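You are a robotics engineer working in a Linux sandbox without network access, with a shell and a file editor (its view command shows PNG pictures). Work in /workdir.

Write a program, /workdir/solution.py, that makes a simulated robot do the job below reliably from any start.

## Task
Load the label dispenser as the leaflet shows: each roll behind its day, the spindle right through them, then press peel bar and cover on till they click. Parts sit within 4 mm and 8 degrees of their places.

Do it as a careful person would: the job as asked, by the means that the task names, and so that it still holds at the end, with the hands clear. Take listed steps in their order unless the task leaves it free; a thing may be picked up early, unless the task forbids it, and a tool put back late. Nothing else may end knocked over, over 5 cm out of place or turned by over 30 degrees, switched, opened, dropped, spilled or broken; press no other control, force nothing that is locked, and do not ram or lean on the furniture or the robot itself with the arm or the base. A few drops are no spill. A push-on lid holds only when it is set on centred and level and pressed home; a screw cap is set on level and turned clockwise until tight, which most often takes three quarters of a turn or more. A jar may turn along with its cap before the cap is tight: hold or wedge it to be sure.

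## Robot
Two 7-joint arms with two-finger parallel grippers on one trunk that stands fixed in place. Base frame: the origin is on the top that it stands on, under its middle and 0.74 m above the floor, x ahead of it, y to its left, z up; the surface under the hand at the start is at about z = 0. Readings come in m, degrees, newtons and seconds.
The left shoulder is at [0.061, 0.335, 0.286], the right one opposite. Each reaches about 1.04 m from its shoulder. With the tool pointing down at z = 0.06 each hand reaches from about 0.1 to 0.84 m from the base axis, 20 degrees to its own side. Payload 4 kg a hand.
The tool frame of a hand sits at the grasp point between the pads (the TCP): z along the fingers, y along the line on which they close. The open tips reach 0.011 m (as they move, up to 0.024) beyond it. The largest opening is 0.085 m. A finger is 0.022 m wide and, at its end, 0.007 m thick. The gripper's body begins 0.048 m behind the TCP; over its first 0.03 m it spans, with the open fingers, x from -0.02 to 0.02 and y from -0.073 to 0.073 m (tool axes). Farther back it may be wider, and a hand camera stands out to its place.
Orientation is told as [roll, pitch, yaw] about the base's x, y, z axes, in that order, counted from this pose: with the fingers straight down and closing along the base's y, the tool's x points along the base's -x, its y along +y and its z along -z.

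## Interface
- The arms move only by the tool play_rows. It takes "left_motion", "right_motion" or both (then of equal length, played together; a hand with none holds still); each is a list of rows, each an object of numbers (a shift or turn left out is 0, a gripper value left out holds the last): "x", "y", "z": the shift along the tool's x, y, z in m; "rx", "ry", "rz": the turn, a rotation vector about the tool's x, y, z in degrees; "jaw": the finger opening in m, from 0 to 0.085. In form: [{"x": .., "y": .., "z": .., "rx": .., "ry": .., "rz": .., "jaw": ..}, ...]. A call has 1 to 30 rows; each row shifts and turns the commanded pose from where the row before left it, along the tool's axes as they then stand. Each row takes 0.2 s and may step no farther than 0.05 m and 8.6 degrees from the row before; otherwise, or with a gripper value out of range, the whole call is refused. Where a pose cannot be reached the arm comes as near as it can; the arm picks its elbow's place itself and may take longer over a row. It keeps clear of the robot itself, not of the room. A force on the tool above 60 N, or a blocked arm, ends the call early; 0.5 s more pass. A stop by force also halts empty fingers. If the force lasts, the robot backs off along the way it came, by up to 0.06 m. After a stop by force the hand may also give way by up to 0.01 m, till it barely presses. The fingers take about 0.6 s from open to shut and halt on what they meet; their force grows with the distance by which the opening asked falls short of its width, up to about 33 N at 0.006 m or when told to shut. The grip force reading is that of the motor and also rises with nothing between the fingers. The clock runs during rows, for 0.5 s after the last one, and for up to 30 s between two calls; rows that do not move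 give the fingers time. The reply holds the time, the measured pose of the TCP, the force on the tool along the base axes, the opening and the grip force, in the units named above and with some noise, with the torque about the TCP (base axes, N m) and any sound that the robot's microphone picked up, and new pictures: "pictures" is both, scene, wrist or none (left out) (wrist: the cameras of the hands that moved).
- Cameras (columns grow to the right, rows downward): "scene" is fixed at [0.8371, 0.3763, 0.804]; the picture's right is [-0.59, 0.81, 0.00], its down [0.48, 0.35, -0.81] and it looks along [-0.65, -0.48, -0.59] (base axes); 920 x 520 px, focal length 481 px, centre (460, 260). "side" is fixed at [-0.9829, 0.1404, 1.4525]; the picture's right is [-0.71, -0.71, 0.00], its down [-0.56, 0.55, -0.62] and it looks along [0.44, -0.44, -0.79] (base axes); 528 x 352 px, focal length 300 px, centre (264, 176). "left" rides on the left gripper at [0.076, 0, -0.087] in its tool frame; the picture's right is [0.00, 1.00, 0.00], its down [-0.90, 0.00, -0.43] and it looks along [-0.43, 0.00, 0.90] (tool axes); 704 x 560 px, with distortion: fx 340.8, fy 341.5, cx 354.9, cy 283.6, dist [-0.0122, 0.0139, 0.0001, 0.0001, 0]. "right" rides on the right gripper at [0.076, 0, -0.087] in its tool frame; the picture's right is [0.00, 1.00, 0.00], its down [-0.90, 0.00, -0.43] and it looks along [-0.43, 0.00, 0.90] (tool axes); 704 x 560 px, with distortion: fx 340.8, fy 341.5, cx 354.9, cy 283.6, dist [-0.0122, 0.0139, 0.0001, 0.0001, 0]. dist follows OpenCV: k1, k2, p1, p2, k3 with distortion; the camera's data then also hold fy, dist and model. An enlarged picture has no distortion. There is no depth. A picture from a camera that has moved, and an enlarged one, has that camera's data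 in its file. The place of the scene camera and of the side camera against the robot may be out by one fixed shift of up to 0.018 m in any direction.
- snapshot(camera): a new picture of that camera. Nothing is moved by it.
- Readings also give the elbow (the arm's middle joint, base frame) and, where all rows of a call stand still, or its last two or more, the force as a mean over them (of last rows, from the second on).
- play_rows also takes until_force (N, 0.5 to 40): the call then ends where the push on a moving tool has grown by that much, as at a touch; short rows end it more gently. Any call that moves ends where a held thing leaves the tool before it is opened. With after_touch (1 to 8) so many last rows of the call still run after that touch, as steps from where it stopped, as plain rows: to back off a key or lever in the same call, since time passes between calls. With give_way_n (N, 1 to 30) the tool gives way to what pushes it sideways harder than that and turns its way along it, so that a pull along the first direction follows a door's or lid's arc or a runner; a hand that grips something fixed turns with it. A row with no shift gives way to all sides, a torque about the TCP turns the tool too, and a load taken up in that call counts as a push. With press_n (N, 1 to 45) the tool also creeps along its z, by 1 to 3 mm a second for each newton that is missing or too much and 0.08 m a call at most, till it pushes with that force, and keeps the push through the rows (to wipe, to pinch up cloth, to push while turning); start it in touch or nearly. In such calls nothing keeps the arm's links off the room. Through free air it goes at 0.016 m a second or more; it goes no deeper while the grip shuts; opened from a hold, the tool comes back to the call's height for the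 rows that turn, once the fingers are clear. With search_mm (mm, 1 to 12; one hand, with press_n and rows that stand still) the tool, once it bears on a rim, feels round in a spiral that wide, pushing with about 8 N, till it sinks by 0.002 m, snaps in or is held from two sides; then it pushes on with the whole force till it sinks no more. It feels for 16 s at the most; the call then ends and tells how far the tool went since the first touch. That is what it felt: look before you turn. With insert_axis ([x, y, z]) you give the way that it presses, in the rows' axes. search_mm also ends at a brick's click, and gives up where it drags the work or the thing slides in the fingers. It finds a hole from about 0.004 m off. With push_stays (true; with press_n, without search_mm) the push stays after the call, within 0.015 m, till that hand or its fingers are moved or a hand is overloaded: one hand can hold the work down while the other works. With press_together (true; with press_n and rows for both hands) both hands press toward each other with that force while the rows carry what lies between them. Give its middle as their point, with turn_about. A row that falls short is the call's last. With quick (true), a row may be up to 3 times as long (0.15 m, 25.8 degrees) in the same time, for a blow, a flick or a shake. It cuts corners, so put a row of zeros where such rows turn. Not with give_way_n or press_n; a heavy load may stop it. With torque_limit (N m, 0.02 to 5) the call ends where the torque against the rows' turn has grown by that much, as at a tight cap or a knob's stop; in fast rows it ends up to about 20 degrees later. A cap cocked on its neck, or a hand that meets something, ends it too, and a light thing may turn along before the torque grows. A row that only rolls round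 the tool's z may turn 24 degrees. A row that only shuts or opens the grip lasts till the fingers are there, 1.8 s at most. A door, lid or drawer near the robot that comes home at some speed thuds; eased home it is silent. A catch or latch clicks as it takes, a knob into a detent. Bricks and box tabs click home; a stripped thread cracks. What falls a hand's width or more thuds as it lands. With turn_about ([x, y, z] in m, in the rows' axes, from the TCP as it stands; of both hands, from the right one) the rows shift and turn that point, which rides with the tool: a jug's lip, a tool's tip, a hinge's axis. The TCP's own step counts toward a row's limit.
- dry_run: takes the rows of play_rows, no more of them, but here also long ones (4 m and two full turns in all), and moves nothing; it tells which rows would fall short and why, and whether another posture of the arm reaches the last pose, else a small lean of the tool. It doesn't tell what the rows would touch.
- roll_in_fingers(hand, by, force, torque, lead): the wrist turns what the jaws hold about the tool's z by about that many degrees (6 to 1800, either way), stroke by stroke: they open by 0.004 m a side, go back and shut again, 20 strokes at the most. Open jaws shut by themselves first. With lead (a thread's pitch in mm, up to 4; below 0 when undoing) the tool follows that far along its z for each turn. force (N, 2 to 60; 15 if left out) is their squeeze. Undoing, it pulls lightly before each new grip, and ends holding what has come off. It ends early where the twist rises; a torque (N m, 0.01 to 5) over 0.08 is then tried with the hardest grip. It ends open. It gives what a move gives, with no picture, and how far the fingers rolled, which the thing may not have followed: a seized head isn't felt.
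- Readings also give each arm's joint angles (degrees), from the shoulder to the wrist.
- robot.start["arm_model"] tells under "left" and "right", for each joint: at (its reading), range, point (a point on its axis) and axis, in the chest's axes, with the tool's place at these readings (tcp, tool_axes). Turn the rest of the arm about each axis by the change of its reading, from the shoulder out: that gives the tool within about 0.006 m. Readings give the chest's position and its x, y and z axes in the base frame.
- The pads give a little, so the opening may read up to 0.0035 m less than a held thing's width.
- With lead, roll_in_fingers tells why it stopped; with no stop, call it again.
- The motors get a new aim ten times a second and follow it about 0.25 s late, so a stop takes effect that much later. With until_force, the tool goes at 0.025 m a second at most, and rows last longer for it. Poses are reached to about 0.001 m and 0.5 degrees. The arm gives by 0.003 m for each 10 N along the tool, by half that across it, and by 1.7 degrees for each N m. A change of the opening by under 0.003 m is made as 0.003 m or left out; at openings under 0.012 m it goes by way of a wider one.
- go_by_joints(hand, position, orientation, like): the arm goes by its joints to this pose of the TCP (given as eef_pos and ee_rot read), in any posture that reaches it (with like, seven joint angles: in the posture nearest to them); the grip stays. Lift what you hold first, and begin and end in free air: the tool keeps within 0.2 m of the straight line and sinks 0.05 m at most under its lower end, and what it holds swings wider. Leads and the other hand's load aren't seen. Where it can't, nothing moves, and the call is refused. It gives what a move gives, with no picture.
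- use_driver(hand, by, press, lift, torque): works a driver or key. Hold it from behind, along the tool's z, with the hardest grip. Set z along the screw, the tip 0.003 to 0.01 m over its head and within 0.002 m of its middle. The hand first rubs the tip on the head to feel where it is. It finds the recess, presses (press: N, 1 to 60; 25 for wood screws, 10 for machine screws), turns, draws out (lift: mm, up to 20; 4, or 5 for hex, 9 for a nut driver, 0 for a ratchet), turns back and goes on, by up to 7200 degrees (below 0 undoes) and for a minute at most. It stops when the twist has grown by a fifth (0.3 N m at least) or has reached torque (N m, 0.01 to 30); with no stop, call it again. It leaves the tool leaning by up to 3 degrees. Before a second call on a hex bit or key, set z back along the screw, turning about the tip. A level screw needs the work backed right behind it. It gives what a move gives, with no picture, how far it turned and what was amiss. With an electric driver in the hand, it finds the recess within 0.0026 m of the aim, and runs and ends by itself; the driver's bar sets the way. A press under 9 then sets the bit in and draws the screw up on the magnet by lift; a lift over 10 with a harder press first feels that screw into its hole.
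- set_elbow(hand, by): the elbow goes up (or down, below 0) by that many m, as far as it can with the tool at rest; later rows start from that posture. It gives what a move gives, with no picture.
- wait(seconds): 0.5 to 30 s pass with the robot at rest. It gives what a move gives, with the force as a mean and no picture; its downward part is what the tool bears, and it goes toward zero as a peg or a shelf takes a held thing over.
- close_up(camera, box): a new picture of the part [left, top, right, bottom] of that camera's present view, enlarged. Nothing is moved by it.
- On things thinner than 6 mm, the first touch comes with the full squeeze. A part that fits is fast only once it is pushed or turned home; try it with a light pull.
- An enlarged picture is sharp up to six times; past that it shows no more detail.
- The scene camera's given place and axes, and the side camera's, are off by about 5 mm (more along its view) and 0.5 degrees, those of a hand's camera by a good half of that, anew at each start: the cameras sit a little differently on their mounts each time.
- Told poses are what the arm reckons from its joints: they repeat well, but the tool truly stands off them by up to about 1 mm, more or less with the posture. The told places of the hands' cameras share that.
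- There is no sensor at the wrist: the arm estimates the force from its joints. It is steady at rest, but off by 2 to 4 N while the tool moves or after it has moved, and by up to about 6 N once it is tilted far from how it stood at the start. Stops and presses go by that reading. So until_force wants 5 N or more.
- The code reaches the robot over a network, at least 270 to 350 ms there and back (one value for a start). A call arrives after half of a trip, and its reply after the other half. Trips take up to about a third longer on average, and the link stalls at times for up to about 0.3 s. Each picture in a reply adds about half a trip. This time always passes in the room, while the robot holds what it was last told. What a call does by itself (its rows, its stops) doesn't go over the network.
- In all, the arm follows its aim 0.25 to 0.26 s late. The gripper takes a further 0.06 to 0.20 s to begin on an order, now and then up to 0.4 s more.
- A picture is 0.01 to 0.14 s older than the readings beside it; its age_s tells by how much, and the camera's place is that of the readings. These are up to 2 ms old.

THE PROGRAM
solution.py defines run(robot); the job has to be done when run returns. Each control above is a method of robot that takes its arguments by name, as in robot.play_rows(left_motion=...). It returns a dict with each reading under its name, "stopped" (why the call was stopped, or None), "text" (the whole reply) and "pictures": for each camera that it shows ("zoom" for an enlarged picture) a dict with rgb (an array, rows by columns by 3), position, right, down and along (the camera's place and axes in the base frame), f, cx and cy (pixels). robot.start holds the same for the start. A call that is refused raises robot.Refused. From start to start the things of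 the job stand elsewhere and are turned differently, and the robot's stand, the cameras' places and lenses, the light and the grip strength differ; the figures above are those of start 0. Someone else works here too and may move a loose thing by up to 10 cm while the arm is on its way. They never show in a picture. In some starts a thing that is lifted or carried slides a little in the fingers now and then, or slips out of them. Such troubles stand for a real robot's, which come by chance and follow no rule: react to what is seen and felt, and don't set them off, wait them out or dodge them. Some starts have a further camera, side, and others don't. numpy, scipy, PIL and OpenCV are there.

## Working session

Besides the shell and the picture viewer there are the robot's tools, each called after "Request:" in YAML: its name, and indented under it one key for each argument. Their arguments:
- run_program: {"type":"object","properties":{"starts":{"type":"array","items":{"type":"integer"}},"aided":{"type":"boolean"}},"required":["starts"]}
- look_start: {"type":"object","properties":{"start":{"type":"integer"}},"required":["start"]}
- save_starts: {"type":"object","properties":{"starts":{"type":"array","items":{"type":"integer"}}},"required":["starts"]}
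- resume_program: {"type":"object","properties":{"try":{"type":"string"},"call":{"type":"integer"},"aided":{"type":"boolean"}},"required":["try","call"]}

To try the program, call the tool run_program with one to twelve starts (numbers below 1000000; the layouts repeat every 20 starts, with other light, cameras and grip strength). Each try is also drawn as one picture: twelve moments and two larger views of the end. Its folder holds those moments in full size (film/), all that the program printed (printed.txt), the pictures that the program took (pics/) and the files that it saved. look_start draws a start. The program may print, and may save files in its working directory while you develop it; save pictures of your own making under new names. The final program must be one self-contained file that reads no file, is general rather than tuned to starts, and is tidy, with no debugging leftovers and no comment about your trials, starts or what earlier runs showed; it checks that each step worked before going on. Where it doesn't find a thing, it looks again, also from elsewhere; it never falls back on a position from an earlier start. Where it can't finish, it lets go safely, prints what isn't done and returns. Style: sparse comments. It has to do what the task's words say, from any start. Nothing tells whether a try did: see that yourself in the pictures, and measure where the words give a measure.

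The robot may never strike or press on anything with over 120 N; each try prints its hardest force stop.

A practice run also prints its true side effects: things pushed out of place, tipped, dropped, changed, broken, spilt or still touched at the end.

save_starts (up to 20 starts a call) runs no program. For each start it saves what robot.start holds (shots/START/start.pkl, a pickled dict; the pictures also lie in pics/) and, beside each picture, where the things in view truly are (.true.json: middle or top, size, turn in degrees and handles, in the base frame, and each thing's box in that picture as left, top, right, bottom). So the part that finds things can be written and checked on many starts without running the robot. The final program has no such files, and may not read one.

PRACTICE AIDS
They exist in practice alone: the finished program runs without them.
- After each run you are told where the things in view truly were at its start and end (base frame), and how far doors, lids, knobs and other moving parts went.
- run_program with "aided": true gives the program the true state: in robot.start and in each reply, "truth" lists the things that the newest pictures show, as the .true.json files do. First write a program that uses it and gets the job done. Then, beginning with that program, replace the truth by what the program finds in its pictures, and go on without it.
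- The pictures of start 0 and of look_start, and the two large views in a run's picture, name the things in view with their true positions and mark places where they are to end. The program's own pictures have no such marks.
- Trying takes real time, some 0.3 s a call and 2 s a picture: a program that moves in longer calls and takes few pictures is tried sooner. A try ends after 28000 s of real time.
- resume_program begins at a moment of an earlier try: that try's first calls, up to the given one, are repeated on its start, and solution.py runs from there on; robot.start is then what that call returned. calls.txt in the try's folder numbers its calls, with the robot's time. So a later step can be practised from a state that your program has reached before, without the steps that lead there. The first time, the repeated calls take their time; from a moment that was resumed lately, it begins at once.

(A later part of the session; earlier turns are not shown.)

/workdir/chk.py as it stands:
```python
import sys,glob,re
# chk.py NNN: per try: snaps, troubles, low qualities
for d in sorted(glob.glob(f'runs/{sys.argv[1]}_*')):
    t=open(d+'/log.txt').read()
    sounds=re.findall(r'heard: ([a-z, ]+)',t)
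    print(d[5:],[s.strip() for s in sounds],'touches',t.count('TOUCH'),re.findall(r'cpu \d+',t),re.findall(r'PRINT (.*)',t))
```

```bash
cd /workdir && python3 chk.py 047 2>&1 | cut -c1-250 | head -60; wc -l src/*.py; cat mk.py
```

```text
047_start104 ['snap', 'snap'] touches 9 ['cpu 77'] []
047_start108 ['snap', 'snap'] touches 10 ['cpu 78'] []
047_start110 ['snap', 'snap'] touches 8 ['cpu 73'] []
047_start111 ['snap', 'snap'] touches 11 ['cpu 70'] []
047_start112 ['snap', 'snap'] touches 9 ['cpu 73'] []
047_start114 ['snap', 'snap'] touches 8 ['cpu 73'] []
047_start116 ['snap', 'snap'] touches 17 ['cpu 76'] []
047_start117 ['snap', 'snap'] touches 7 ['cpu 72'] ['cover: it slipped out of the fingers']
047_start118 ['snap', 'snap'] touches 7 ['cpu 71'] []
047_start119 ['snap', 'snap'] touches 5 ['cpu 75'] ['dispenser: it has been moved']
047_start123 ['snap', 'snap'] touches 9 ['cpu 73'] []
047_start135 ['snap', 'snap'] touches 13 ['cpu 82'] ['Tuesday roll: it does not go down into its bay']
  101 src/a_base.py
  439 src/b2_models.py
  214 src/b_view.py
  220 src/c_hand.py
  619 src/d_job.py
   92 src/dev.py
   13 src/e_run.py
   29 src/t_gather.py
  107 src/t_mech.py
 1834 total
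import sys,pickle,base64
# mk.py [final] | [run view experiment.py]
src=''.join(open(f'src/{p}.py').read() for p in ('a_base','b_view','b2_models','c_hand','d_job','e_run'))
if len(sys.argv)>1 and sys.argv[1]=='final': pass
else:
    src+=open('src/dev.py').read()
    if len(sys.argv)>3:
        d=pickle.load(open(f'runs/{sys.argv[1]}/v{int(sys.argv[2]):03d}.pkl','rb'))
        print('state at call',d['call'])
        src+='\nimport base64\nSTATE=_pk.loads(base64.b64decode(%r))\n'%base64.b64encode(pickle.dumps(d['state']))+open(sys.argv[3]).read()
compile(src,'s','exec')
open('solution.py','w').write(src)
```

```bash
cd /workdir && python3 mk.py final && sed -n 1,560p solution.py
```

```text
"""Load a day-label dispenser: seven rolls, the spindle, the peel bar and the cover."""
from itertools import combinations, product

import cv2
import numpy as np
from scipy.optimize import least_squares
from scipy.spatial.transform import Rotation

MM = 0.001
X, Y, Z = np.eye(3)
TOOL_DOWN = np.diag([-1.0, 1.0, -1.0, 1.0])


class Failed(Exception):
    """A step did not work."""


# ---------------------------------------------------------------- poses (4 x 4)

def unit(v):
    return v / (np.linalg.norm(v, axis=-1, keepdims=True) + 1e-12)


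def wrap(degrees, period=360):
    return (degrees + period / 2) % period - period / 2


def pose_of(position=(0, 0, 0), axes=np.eye(3)):
    pose = np.eye(4)
    pose[:3, :3], pose[:3, 3] = axes, position
    return pose


def shift(x=0.0, y=0.0, z=0.0):
    return pose_of((x, y, z))


def turn(axis, degrees):
    return pose_of(axes=Rotation.from_rotvec(np.radians(degrees) * np.asarray(axis)).as_matrix())


def flat(x, y, z, yaw):
    return shift(x, y, z) @ turn(Z, yaw)


def from_step(step):
    return pose_of(step[:3], Rotation.from_rotvec(step[3:]).as_matrix())


def to_step(pose):
    return np.r_[pose[:3, 3], Rotation.from_matrix(pose[:3, :3]).as_rotvec()]


def inv(pose):
    return pose_of(-pose[:3, :3].T @ pose[:3, 3], pose[:3, :3].T)


def apply(pose, points):
    return np.asarray(points) @ pose[:3, :3].T + pose[:3, 3]


def yaw_of(pose):
    return np.degrees(np.arctan2(pose[1, 0], pose[0, 0]))


def gap(a, b):
    """Distance and angle (degrees) between two poses."""
    step = to_step(inv(a) @ b)
    return np.linalg.norm(step[:3]), np.degrees(np.linalg.norm(step[3:]))


def between(a, b, share):
    spin = Rotation.from_rotvec(share * to_step(inv(a) @ b)[3:]).as_matrix()
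    return pose_of((a + share * (b - a))[:3, 3], a[:3, :3] @ spin)


def steps(a, b, metres, degrees):
    count = int(max(np.divide(gap(a, b), (metres, degrees)))) + 1
    return [between(a, b, (k + 1) / count) for k in range(count)]


def at_height(pose, z):
    return shift(z=z - pose[2, 3]) @ pose


def levelled(pose, least_tilt=0.04):
    """The same place and x axis, with y horizontal; a slight tilt is taken as none."""
    if abs(pose[2, 0]) < least_tilt:
        return flat(*pose[:3, 3], yaw_of(pose))
    y = unit(np.cross(Z, pose[:3, 0])) if abs(pose[2, 0]) < 0.999 else pose[:3, 1]
    return pose_of(pose[:3, 3], np.stack([pose[:3, 0], y, np.cross(pose[:3, 0], y)], 1))


def offset(pose, place):
    """Shift (m) of a part in the axes of its place, and the angle between their x axes."""
    local = inv(place) @ pose
    return local[:3, 3], np.degrees(np.arccos(min(abs(local[0, 0]), 1)))


def box_corners(xs, ys, zs):
    return np.array(list(product(xs, ys, zs)), float)


# ---------------------------------------------------------------- pictures

# Hue, saturation, brightness and chroma ranges of each colour.
COLOURS = {
    "blue": ((195, 250), (0.33, 2), (0.10, 2), (-1, 2)),
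    "yellow": ((42.5, 66), (0.47, 2), (0.22, 2), (-1, 2)),
    "red": ((-18, 13), (0.36, 2), (0.12, 2), (-1, 2)),
    "brown": ((12, 30.5), (0.22, 0.72), (0.08, 0.72), (-1, 0.40)),
    "green": ((85, 165), (0.25, 2), (0.10, 2), (-1, 2)),
    "orange": ((15, 34), (0.56, 2), (0.25, 2), (0.27, 2)),
    "black": ((-99, 999), (-1, 0.36), (-1, 0.38), (-1, 2)),
    "wood": ((29, 46), (0.16, 0.70), (0.20, 2), (-1, 2)),
}
SOFTNESS = (4.0, 0.12, 0.10, 0.08)


def likeness(rgb, colour):
    """How much each pixel is of that colour, from 0 to 1."""
    rgb = np.ascontiguousarray(rgb, np.float32)
    hue, _, value = np.moveaxis(cv2.cvtColor(rgb.reshape(1, -1, 3), cv2.COLOR_RGB2HSV).reshape(rgb.shape), -1, 0)
    chroma = value - rgb.min(-1)
    result = 1.0
    features = ((hue + 40) % 360 - 40, chroma / (value + 0.02), value, chroma)
    for feature, (low, high), soft in zip(features, COLOURS[colour], SOFTNESS):
        result = result * np.clip(np.minimum(feature - low, high - feature) / soft + 0.5, 0, 1)
    return result.astype(np.float32)


def white_balance(rgb):
    """Gains that make the commonest pale colour neutral."""
    pixels = rgb[::4, ::4].reshape(-1, 3).astype(float)
    pixels = pixels[(pixels.min(1) > 40) & (pixels.max(1) < 235)]
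    gain = np.ones(3)
    for paleness in (0.6, 0.85, 0.9):
        balanced = pixels * gain
        pale = pixels[balanced.min(1) > paleness * balanced.max(1)]
        if len(pale) > 100:
            gain = 1 / np.median(pale / pale.mean(1, keepdims=True), 0)
    return gain.astype(np.float32)


def camera_pose(picture):
    axes = np.stack([picture["right"], picture["down"], picture["along"]], 1)
    return pose_of(picture["position"], Rotation.from_matrix(axes).as_matrix())


def project(lens, camera, points):
    local = apply(inv(camera), points)
    x, y = (local[..., i] / np.maximum(local[..., 2], 1e-3) for i in (0, 1))
    if lens.get("dist") is not None:
        k1, k2, p1, p2, k3 = lens["dist"]
        r = np.minimum(x * x + y * y, 4.0)
        x, y = x * k + 2 * p1 * x * y + p2 * (r + 2 * x * x), y * k + p1 * (r + 2 * y * y) + 2 * p2 * x * y
    return np.stack([lens["f"] * x + lens["cx"], lens.get("fy", lens["f"]) * y + lens["cy"]], -1)


def sample(image, pixels):
    grid = np.clip(pixels - 0.5, -9, 9999).astype(np.float32)
    return cv2.remap(image, grid[..., 0], grid[..., 1], cv2.INTER_LINEAR)


def tip_reach(opening):
    """How far the finger tips stand beyond the grasp point."""
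    return 0.011 + 0.0133 * (1 - min(opening / 0.085, 1.0) ** 2.3)


def gripper_blocks(opening):
    """Convex pieces that enclose the gripper, in the tool's frame."""
    w, tip = opening / 2, tip_reach(opening)
    pad = box_corners((-0.011, 0.011), (w, w + 0.007), (tip, tip - 0.038))
    back = np.r_[box_corners((-0.008, 0.008), (w + 0.006, w + 0.014), (tip - 0.002,)),
                 box_corners((-0.014, 0.014), (w + 0.002, w + 0.024), (tip - 0.04,))]
    links = np.r_[box_corners((-0.016, 0.016), (w + 0.002, w + 0.034), (tip - 0.044,)),
                  box_corners((-0.02, 0.02), (0.008, 0.075), (-0.07,))]
    palm = box_corners((-0.02, 0.02), (0, 0.03), (-0.054, -0.08))
    return [block * (1, side, 1) for block in (pad, back, links, palm) for side in (-1, 1)]


def hand_points(opening):
    """Points all over the gripper, its camera and the wrist."""
    blocks = [*gripper_blocks(opening), box_corners((0.05, 0.1), (-0.025, 0.025), (-0.075, -0.115)),
              prism(circle(0.047, 8), (-0.1, -0.33))[:, ::-1]]
    return np.concatenate([np.linspace(a, b, 5) for block in blocks for a, b in combinations(block, 2)])


class View:
    """A picture of a hand's camera."""

    def __init__(self, hand, picture):
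        self.hand, self.lens = hand, picture
        self.image = picture["rgb"].astype(np.float32) * (hand.gain / 255)
        self.told = camera_pose(picture)
        self.tool = self.told @ inv(hand.bracket)
        self.clear = np.ones(self.image.shape[:2], np.float32)
        self.maps = {}
        self.hide(self.tool, hand.opening)

    @property
    def camera(self):
        return self.told @ self.hand.mount

    @property
    def eye(self):
        return self.camera[:3, 3]

    def project(self, points):
        return project(self.lens, self.camera, points)

    def hull(self, points):
        return cv2.convexHull(np.clip(self.project(points), -5000, 5000).astype(np.int32))

    def hide(self, tool, opening):
        for block in gripper_blocks(opening):
            cv2.fillConvexPoly(self.clear, self.hull(apply(tool, block)), 0)

    def scale(self, point):
        """Pixels to the metre at that point."""
        return self.lens["f"] / max(apply(inv(self.camera), point)[2], 0.02)

    def at_level(self, pixel, z):
        """The point at height z that is seen at this pixel."""
        target = np.array(pixel, float)
        for _ in range(3):
            ray = self.camera[:3, :3] @ [*((target - (self.lens["cx"], self.lens["cy"])) / self.lens["f"]), 1]
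            point = self.eye + ray * (z - self.eye[2]) / min(ray[2], -0.05)
            target += pixel - self.project(point)
        return point

    def map(self, colour):
        if colour not in self.maps:
            self.maps[colour] = likeness(cv2.GaussianBlur(self.image, (0, 0), 0.8), colour) * self.clear
        return self.maps[colour]

    def values(self, image, points):
        return sample(image, self.project(np.reshape(points, (-1, 1, 3))))[:, 0]

    def sees(self, points):
        return self.values(self.clear, points) > 0.99

    def blobs(self, colour, z, least, join=0.0):
        """Pixel lists of the patches of a colour whose area at height z is at least the given one."""
        scale = self.scale(self.at_level(np.array(self.clear.shape[::-1]) / 2, z))
        mask = (self.map(colour) > 0.5).astype(np.uint8)
        size = int(join * scale) | 1
        mask = cv2.morphologyEx(mask, cv2.MORPH_CLOSE, np.ones((size, size), np.uint8))
        count, labels, stats, _ = cv2.connectedComponentsWithStats(mask)
        large = [i for i in np.argsort(-stats[:, 4]) if i and stats[i, 4] > least * scale ** 2]
        return [np.argwhere(labels == i)[:, ::-1] + 0.5 for i in large[:14]]

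    def cross_sections(self, points, tangents, outward, offsets, along):
        centre = self.project(points)
        tangent = unit(self.project(points + 1e-4 * tangents) - centre)
        normal = tangent[:, ::-1] * (1, -1)
        normal *= np.where(((self.project(points + 1e-4 * outward) - centre) * normal).sum(1) < 0, -1, 1)[:, None]
        grid = centre[:, None] + normal[:, None] * np.atleast_2d(offsets)[..., None]
        profile = np.mean([sample(self.image, grid + k * tangent[:, None]) for k in along], 0)
        return centre, normal, profile, sample(self.clear, grid)

    def find_edges(self, points, tangents, outward, colour, reach):
        """Where a colour ends near each point: pixel, normal, and whether it was found and could be seen."""
        if colour == "steel":
            return self.find_rod(points, tangents, outward, reach)
        scale = self.scale(points.mean(0))
        pitch = max(0.5, scale * 0.00015)
        count = int(max(reach * scale, 1.5) / pitch) + 5
        offsets = np.arange(-count, count + 1) * pitch
        centre, normal, profile, clear = self.cross_sections(points, tangents, outward, offsets,
                                                             pitch * np.array([-4, -2, 0, 2, 4]))
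        like = likeness(profile, colour)
        slope = np.linalg.norm(profile[:, 6:-2] - profile[:, 2:-6], axis=2)
        inside, outside = np.maximum(like[:, :-8], like[:, 1:-7]), np.minimum(like[:, 8:], like[:, 7:-1])
        brighter = profile[:, 7:-1].min(2) - profile[:, 1:-7].min(2)
        score = np.sqrt(slope) * inside * np.maximum(1 - outside, np.clip(brighter * 6 - 0.3, 0, 1))
        rows, best = np.arange(len(points)), score.argmax(1)
        found = score[rows, best] > 0.12
        for _ in range(3):
            near = np.clip(best[:, None] + (-1, 0, 1), 0, slope.shape[1] - 1)
            best = near[rows, slope[rows[:, None], near].argmax(1)]
        found &= (best > 0) & (best < slope.shape[1] - 1)
        best = np.clip(best, 1, slope.shape[1] - 2)
        a, b, c = (slope[rows, best + k] for k in (-1, 0, 1))
        offset = offsets[best + 4] + pitch * np.clip(0.5 * (a - c) / np.minimum(a - 2 * b + c, -1e-6), -1, 1)
        visible = clear[:, count - 4:count + 5].min(1) > 0.99
        found &= visible & (clear[rows, best + 7] > 0.99) & (clear[rows, best + 1] > 0.99)
        return centre + normal * offset[:, None], normal, found, visible

    def find_rod(self, points, tangents, outward, reach):
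        """As find_edges, for the middle line of the steel rod: a streaky band with a bright line along it."""
        pitch, half = ROD_RADIUS / 20, 32
        count = int(max(reach, 2 * MM) / pitch) + half
        normals = unit(np.cross(tangents, points - self.eye))
        offsets = np.arange(-count, count + 1) * pitch
        grid = points[:, None] + normals[:, None] * offsets[:, None]
        profile = np.mean([sample(self.image, self.project(grid + k * MM * tangents[:, None]))
                           for k in range(-6, 7, 2)], 0)
        visible = sample(self.clear, self.project(grid[:, count - 26:count + 27])).min(1) > 0.99
        window = np.lib.stride_tricks.sliding_window_view(profile, 2 * half + 1, axis=1)
        pale = window.min(2)
        shine = pale[..., 22:-22].max(2) - np.maximum(pale[..., 12:22].min(2), pale[..., -22:-12].min(2))
        changes = np.minimum(np.linalg.norm(window[..., 4:] - window[..., :-4], axis=2), 0.06)
        band = changes[..., 8:-8].mean(2) - (changes[..., :7].mean(2) + changes[..., -7:].mean(2)) / 3
        score = band * np.clip(shine / 0.06, 0, 1) * visible[:, None]
        rows, places = np.arange(len(points)), np.arange(score.shape[1])
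        ends = np.array(list(product(places[::2], repeat=2)))
        lines = np.rint(np.linspace(*ends.T, len(points)).T).astype(int)
        line = lines[score[rows, lines].sum(1).argmax()]
        score *= abs(places - line[:, None]) <= 5
        weight = np.maximum(score - 0.85 * score.max(1, keepdims=True), 0) + 1e-9
        offset = weight @ offsets[half:-half] / weight.sum(1)
        normal = unit(self.project(points + 1e-4 * normals) - self.project(points))
        return self.project(points + normals * offset[:, None]), normal, score.max(1) > 0.012, visible


# ---------------------------------------------------------------- the things

# The dispenser's frame: on the top of its base plate, x from Monday to Sunday, y away from the day strip.
DAYS = (("Monday", "blue"), ("Tuesday", "yellow"), ("Wednesday", "red"), ("Thursday", "brown"),
        ("Friday", "green"), ("Saturday", "orange"), ("Sunday", "black"))
PLATE_TOP = BOARD_TOP = 0.008
BAY_PITCH = 0.03
AXIS_Y, AXIS_Z = 0.0263, 0.0273
STRIP_Y = -0.0522
WALL_X = 0.117
ROLL_RADIUS, CORE_RADIUS, ROLL_HALF, LABEL_HALF = 0.026, 0.0143, 0.012, 0.0107
ROD_RADIUS = 0.005


def bay_x(day):
    return (day - 3) * BAY_PITCH


def rectangle_edges(x, y, half_x, half_y):
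    sides = []
    for s in (-1, 1):
        sides += [((x + s * half_x, y + t * half_y, 0), Y, s * X) for t in np.linspace(-0.6, 0.6, 4)]
        sides += [((x + t * half_x, y + s * half_y, 0), X, s * Y) for t in np.linspace(-0.7, 0.7, 5)]
    return [np.array(column) for column in zip(*sides)]


def prism(profile, xs):
    return np.array([(x, y, z) for x in xs for y, z in profile])


def circle(radius, count=24):
    angles = np.arange(count) * 2 * np.pi / count
    return radius * np.stack([np.cos(angles), np.sin(angles)], 1)


def box_distance(corners, points):
    return np.maximum(corners.min(0) - points, points - corners.max(0)).max(1).min()


def outline(corners, eye, spacing):
    """Points, tangents and outward directions along the silhouette of a convex body."""
    middle = corners.mean(0)
    sight = unit(middle - eye)
    across = unit(np.cross(sight, (0.31, 0.52, 0.13)))
    rays = (corners - eye) @ np.stack([across, np.cross(sight, across), sight], 1)
    ring = corners[cv2.convexHull((1000 * rays[:, :2] / np.maximum(rays[:, 2:], 1e-3)).astype(np.float32),
                                  returnPoints=False)[:, 0]]
    points, tangents = [], []
    for a, b in zip(ring, np.roll(ring, -1, 0)):
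        length = np.linalg.norm(np.cross(b - a, unit(a - eye)))
        count = int(length / spacing) if length > 0.03 else int(length / (1.5 * MM) + 0.3)
        points += [a + (b - a) * (k + 0.5) / count for k in range(count)]
        tangents += [unit(b - a)] * count
    points, tangents = np.array(points), np.array(tangents)
    outward = unit(np.cross(tangents, points - eye))
    return points, tangents, outward * np.sign(((points - middle) * outward).sum(1))[:, None]


class Dispenser:
    name = "dispenser"
    corners = box_corners((-0.12, 0.12), (-0.064, 0.063), (-PLATE_TOP, 0.04))
    grip = shift(0, 0.0275, 0.0215) @ TOOL_DOWN
    width = 0.06
    blocks = [box_corners((-0.117, 0.117), (-0.063, 0.063), (-PLATE_TOP, 0)),
              box_corners((-0.117, 0.117), (-0.002, 0.056), (0, 0.013)),
              *(box_corners((s * 0.106, s * WALL_X), (0, 0.053), (0, 0.055)) for s in (-1, 1))]

    def __init__(self):
        self.pose = None
        self.empty = True

    def distance(self, points):
        return min(box_distance(block, points) for block in self.blocks)

    def edges(self, eye):
        groups = [(*rectangle_edges(bay_x(i), STRIP_Y, 0.01375, 0.0087), colour) for i, (_, colour) in enumerate(DAYS)]
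        if self.empty:
            groups += [(*rectangle_edges(bay_x(i), AXIS_Y, 0.01105, 0.00755), DAYS[i][1]) for i in range(6)]
        return groups


class Part:
    """A loose part. It lies along its x axis and is gripped across it, the finger tips `depths` past that axis."""
    colour = "red"
    pose = None
    done = False
    leans = lays = (0,)
    pitches = (0, 10, -10)
    flips = (0, 180)
    reversible = True
    margin, alongs = 0.016, (0,)
    sure = 0.8
    rolled = 0
    in_dispenser = upside_down = False
    bumps = ()  # where the tool stood when it met something on its way to the part

    def distance(self, points):
        return box_distance(self.corners, points)

    def lowest(self, pose):
        return apply(pose, np.r_[self.corners, self.solid])[:, 2].min()

    def lay(self, rolled):
        """Take the part as lying so many degrees round from the right way up; its frame stays upright."""
        self.rolled = rolled
        self.solid, self.corners = (apply(turn(X, rolled), points) for points in (type(self).solid, type(self).corners))

    def roll_in_grip(self, opening):
        return self.rolled

    def plausible(self, pose, view):
        return True

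    def ways_to_hold(self, pose):
        """Pairs of the part's pose, turned about its axis if it is round, and the tool's pose in that frame."""
        return [(pose @ turn(X, lean), turn(Z, flip) @ shift(-along) @ turn(Y, pitch) @ self.grip(depth))
                for lean, flip, along, pitch, depth in product(self.leans, self.flips, self.alongs, self.pitches, self.depths)]

    def grip(self, depth):
        return shift(z=tip_reach(self.width) - depth) @ TOOL_DOWN

    def way_to_take_over(self, pose, tool, degrees):
        """The same for a second hand, so many degrees round from the tool that holds the part."""
        pose = pose @ turn(Z, 180 * (pose[0, 0] > 0)) @ turn(X, degrees)
        along = (inv(pose) @ tool)[0, 3]
        return pose, shift(along - 0.055 * np.sign(along)) @ self.grip(self.depths[0])

    def postures(self, bearing):
        return [flat(0, 0, self.height, bearing + yaw) for yaw in self.doubt]

    def edges(self, eye):
        return [(*outline(self.solid, eye, 0.005), self.colour)]


class Roll(Part):
    corners = solid = prism(circle(ROLL_RADIUS), (-ROLL_HALF, ROLL_HALF))
    area, height, width, depths = 200e-6, 0.034, 0.052, (0.012, 0.008, 0.004)
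    leans = range(-32, 33, 4)
    pitches = (0, 10, -10, 20, -20)
    slack = (6, 6, 6, 0, 4, 8)

    def __init__(self, day):
        self.name, self.colour = f"{DAYS[day][0]} roll", DAYS[day][1]
        self.seat = shift(bay_x(day), AXIS_Y, AXIS_Z)

    def distance(self, points):
        return np.maximum(abs(points[:, 0]) - ROLL_HALF, np.hypot(*points[:, 1:].T) - ROLL_RADIUS).min()

    def plausible(self, pose, view):
        """In dim light only their saturation tells the orange labels from the brown ones."""
        radial = prism(circle(1, 90), (0,))
        front = radial[radial @ unit(apply(inv(pose), view.eye) * (0, 1, 1)) > 0.6]
        band = np.concatenate([ROLL_RADIUS * front + x * X for x in np.linspace(-0.008, 0.008, 9)])
        colour = np.median(view.values(view.image, apply(pose, band)), 0)
        return self.colour != ("brown" if colour.min() < 0.37 * colour.max() else "orange")

    def ways_to_hold(self, pose):
        if not self.rolled:
            return super().ways_to_hold(pose)
        pose = pose @ turn(Z, 180 * (pose[2, 0] < 0))
        return [(pose @ turn(X, spin), turn(Y, 90) @ self.grip(depth)) for spin, depth in product(range(0, 360, 15), (0.007, 0.002))]

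    def way_to_take_over(self, pose, tool, degrees):
        return pose_of(pose[:3, 3], (tool @ turn(Y, 90) @ turn(X, degrees))[:3, :3]), self.grip(self.depths[0])

    def postures(self, bearing):
        return [flat(0, 0, self.height, yaw) for yaw in range(0, 180, 15)] + [shift(z=0.016) @ turn(Y, 90)]

    def edges(self, eye):
        radial = prism(circle(1, 60), (0,))
        around = np.cross(X, radial)
        facing = (unit(eye - ROLL_RADIUS * radial) * radial).sum(1)
        parts = []
        for s in (-1, 1):
            front = facing > (0.6 if self.in_dispenser else 0.35)
            parts.append((ROLL_RADIUS * radial[front] + s * LABEL_HALF * X, around[front], s * X + 0 * around[front]))
            if s * unit(eye - s * ROLL_HALF * X)[0] > 0.2 and not self.in_dispenser:
                parts.append((ROLL_RADIUS * radial + s * ROLL_HALF * X, around, radial))
                parts.append((CORE_RADIUS * radial[::3] + s * ROLL_HALF * X, around[::3], -radial[::3]))
        distance = np.hypot(*eye[1:])
        if distance > 2 * ROLL_RADIUS:
            for s in (-1, 1):
                angle = np.arctan2(eye[2], eye[1]) + s * np.arccos(ROLL_RADIUS / distance)
                normal = np.tile((0, np.cos(angle), np.sin(angle)), (7, 1))
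                parts.append((ROLL_RADIUS * normal + np.linspace(-0.008, 0.008, 7)[:, None] * X, X + 0 * normal, normal))
        return [(*(np.concatenate(column) for column in zip(*parts)), self.colour)]


class PeelBar(Part):
    name, area, height, doubt = "peel bar", 900e-6, 0.023, (-1, 0, 1)
    width, depths, margin, alongs = 0.012, (0.0105, 0.007, 0.005, 0.003, 0.001), 0.01, (0.03,)
    lays, sure = (0, 90), 0.93
    corners = solid = np.r_[box_corners((-0.112, 0.112), (-0.006, 0.006), (-0.0045, 0.0045)),
                            box_corners((-0.112, 0.112), (-0.0032, 0.0032), (-0.007, 0.007))]
    seat = shift(0, -0.0295, 0.015)
    slack = (6, 6, 6, 0, 1, 8)

    def roll_in_grip(self, opening):
        return 180 * self.upside_down if opening < 0.0129 else 90 if opening < 0.0144 else 45


class Cover(Part):
    """Its frame is in the middle of the handle."""
    name, area, height, doubt = "cover", 350e-6, 0.0365, (-30, -15, 0, 15, 30)
    width, depths, margin, alongs = 0.063, (0.025, 0.022, 0.017), 0.014, (0, 0.03)
    lays = (0, 180)
    solid = np.concatenate([box_corners((-x, x), (-y, y), (-0.0065, z)) for x, y, z in
                            ((0.0246, 0.0062, 0.005), (0.0231, 0.0077, 0.005), (0.0231, 0.0062, 0.0065))])
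    corners = box_corners((-0.1205, 0.1205), (-0.0315, 0.0315), (-0.0275, -0.0065))
    seat = shift(0, AXIS_Y, 0.0675)
    slack = (6, 6, 6, 0, 1, 8)

    def distance(self, points):
        return min(box_distance(self.corners, points), box_distance(self.solid, points))

    def lay(self, rolled):
        super().lay(rolled)
        self.depths, self.margin, self.alongs = (((0.002, -0.002, -0.008), 0.022, (0.05,)) if rolled
                                                 else (Cover.depths, Cover.margin, Cover.alongs))

    def plausible(self, pose, view):
        return (pose[2, 3] < 0.02) == bool(self.rolled)


class Spindle(Part):
    """Its frame is in the middle of the knob, x toward the tip."""
    name, area, height, doubt = "spindle", 250e-6, 0.021, range(0, 180, 30)
    width, depths, margin, alongs = 0.0197, (0.01, 0.007, 0.003), 0.007, (-0.004,)
    leans = range(-24, 25, 4)
    flips = (180,)
    reversible = False
    tip = 0.243
    solid = prism(circle(0.01, 16), (-0.011, 0.011))
    corners = box_corners((-0.011, tip), (-0.01, 0.01), (-0.01, 0.01))
    seat = flat(WALL_X + 0.011, AXIS_Y, AXIS_Z, 180)
    slack = (6, 6, 6, 0, 1, 8)

    def lowest(self, pose):
        return min(pose[2, 3] - 0.01, apply(pose, self.tip * X)[2] - ROD_RADIUS)

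    def edges(self, eye):
        points, tangents, outward = outline(self.solid, eye, 0.005)
        free = (points[:, 0] < 0) | (abs(points @ unit(np.cross(X, eye))) > ROD_RADIUS + MM) | (eye[0] < 0)
```

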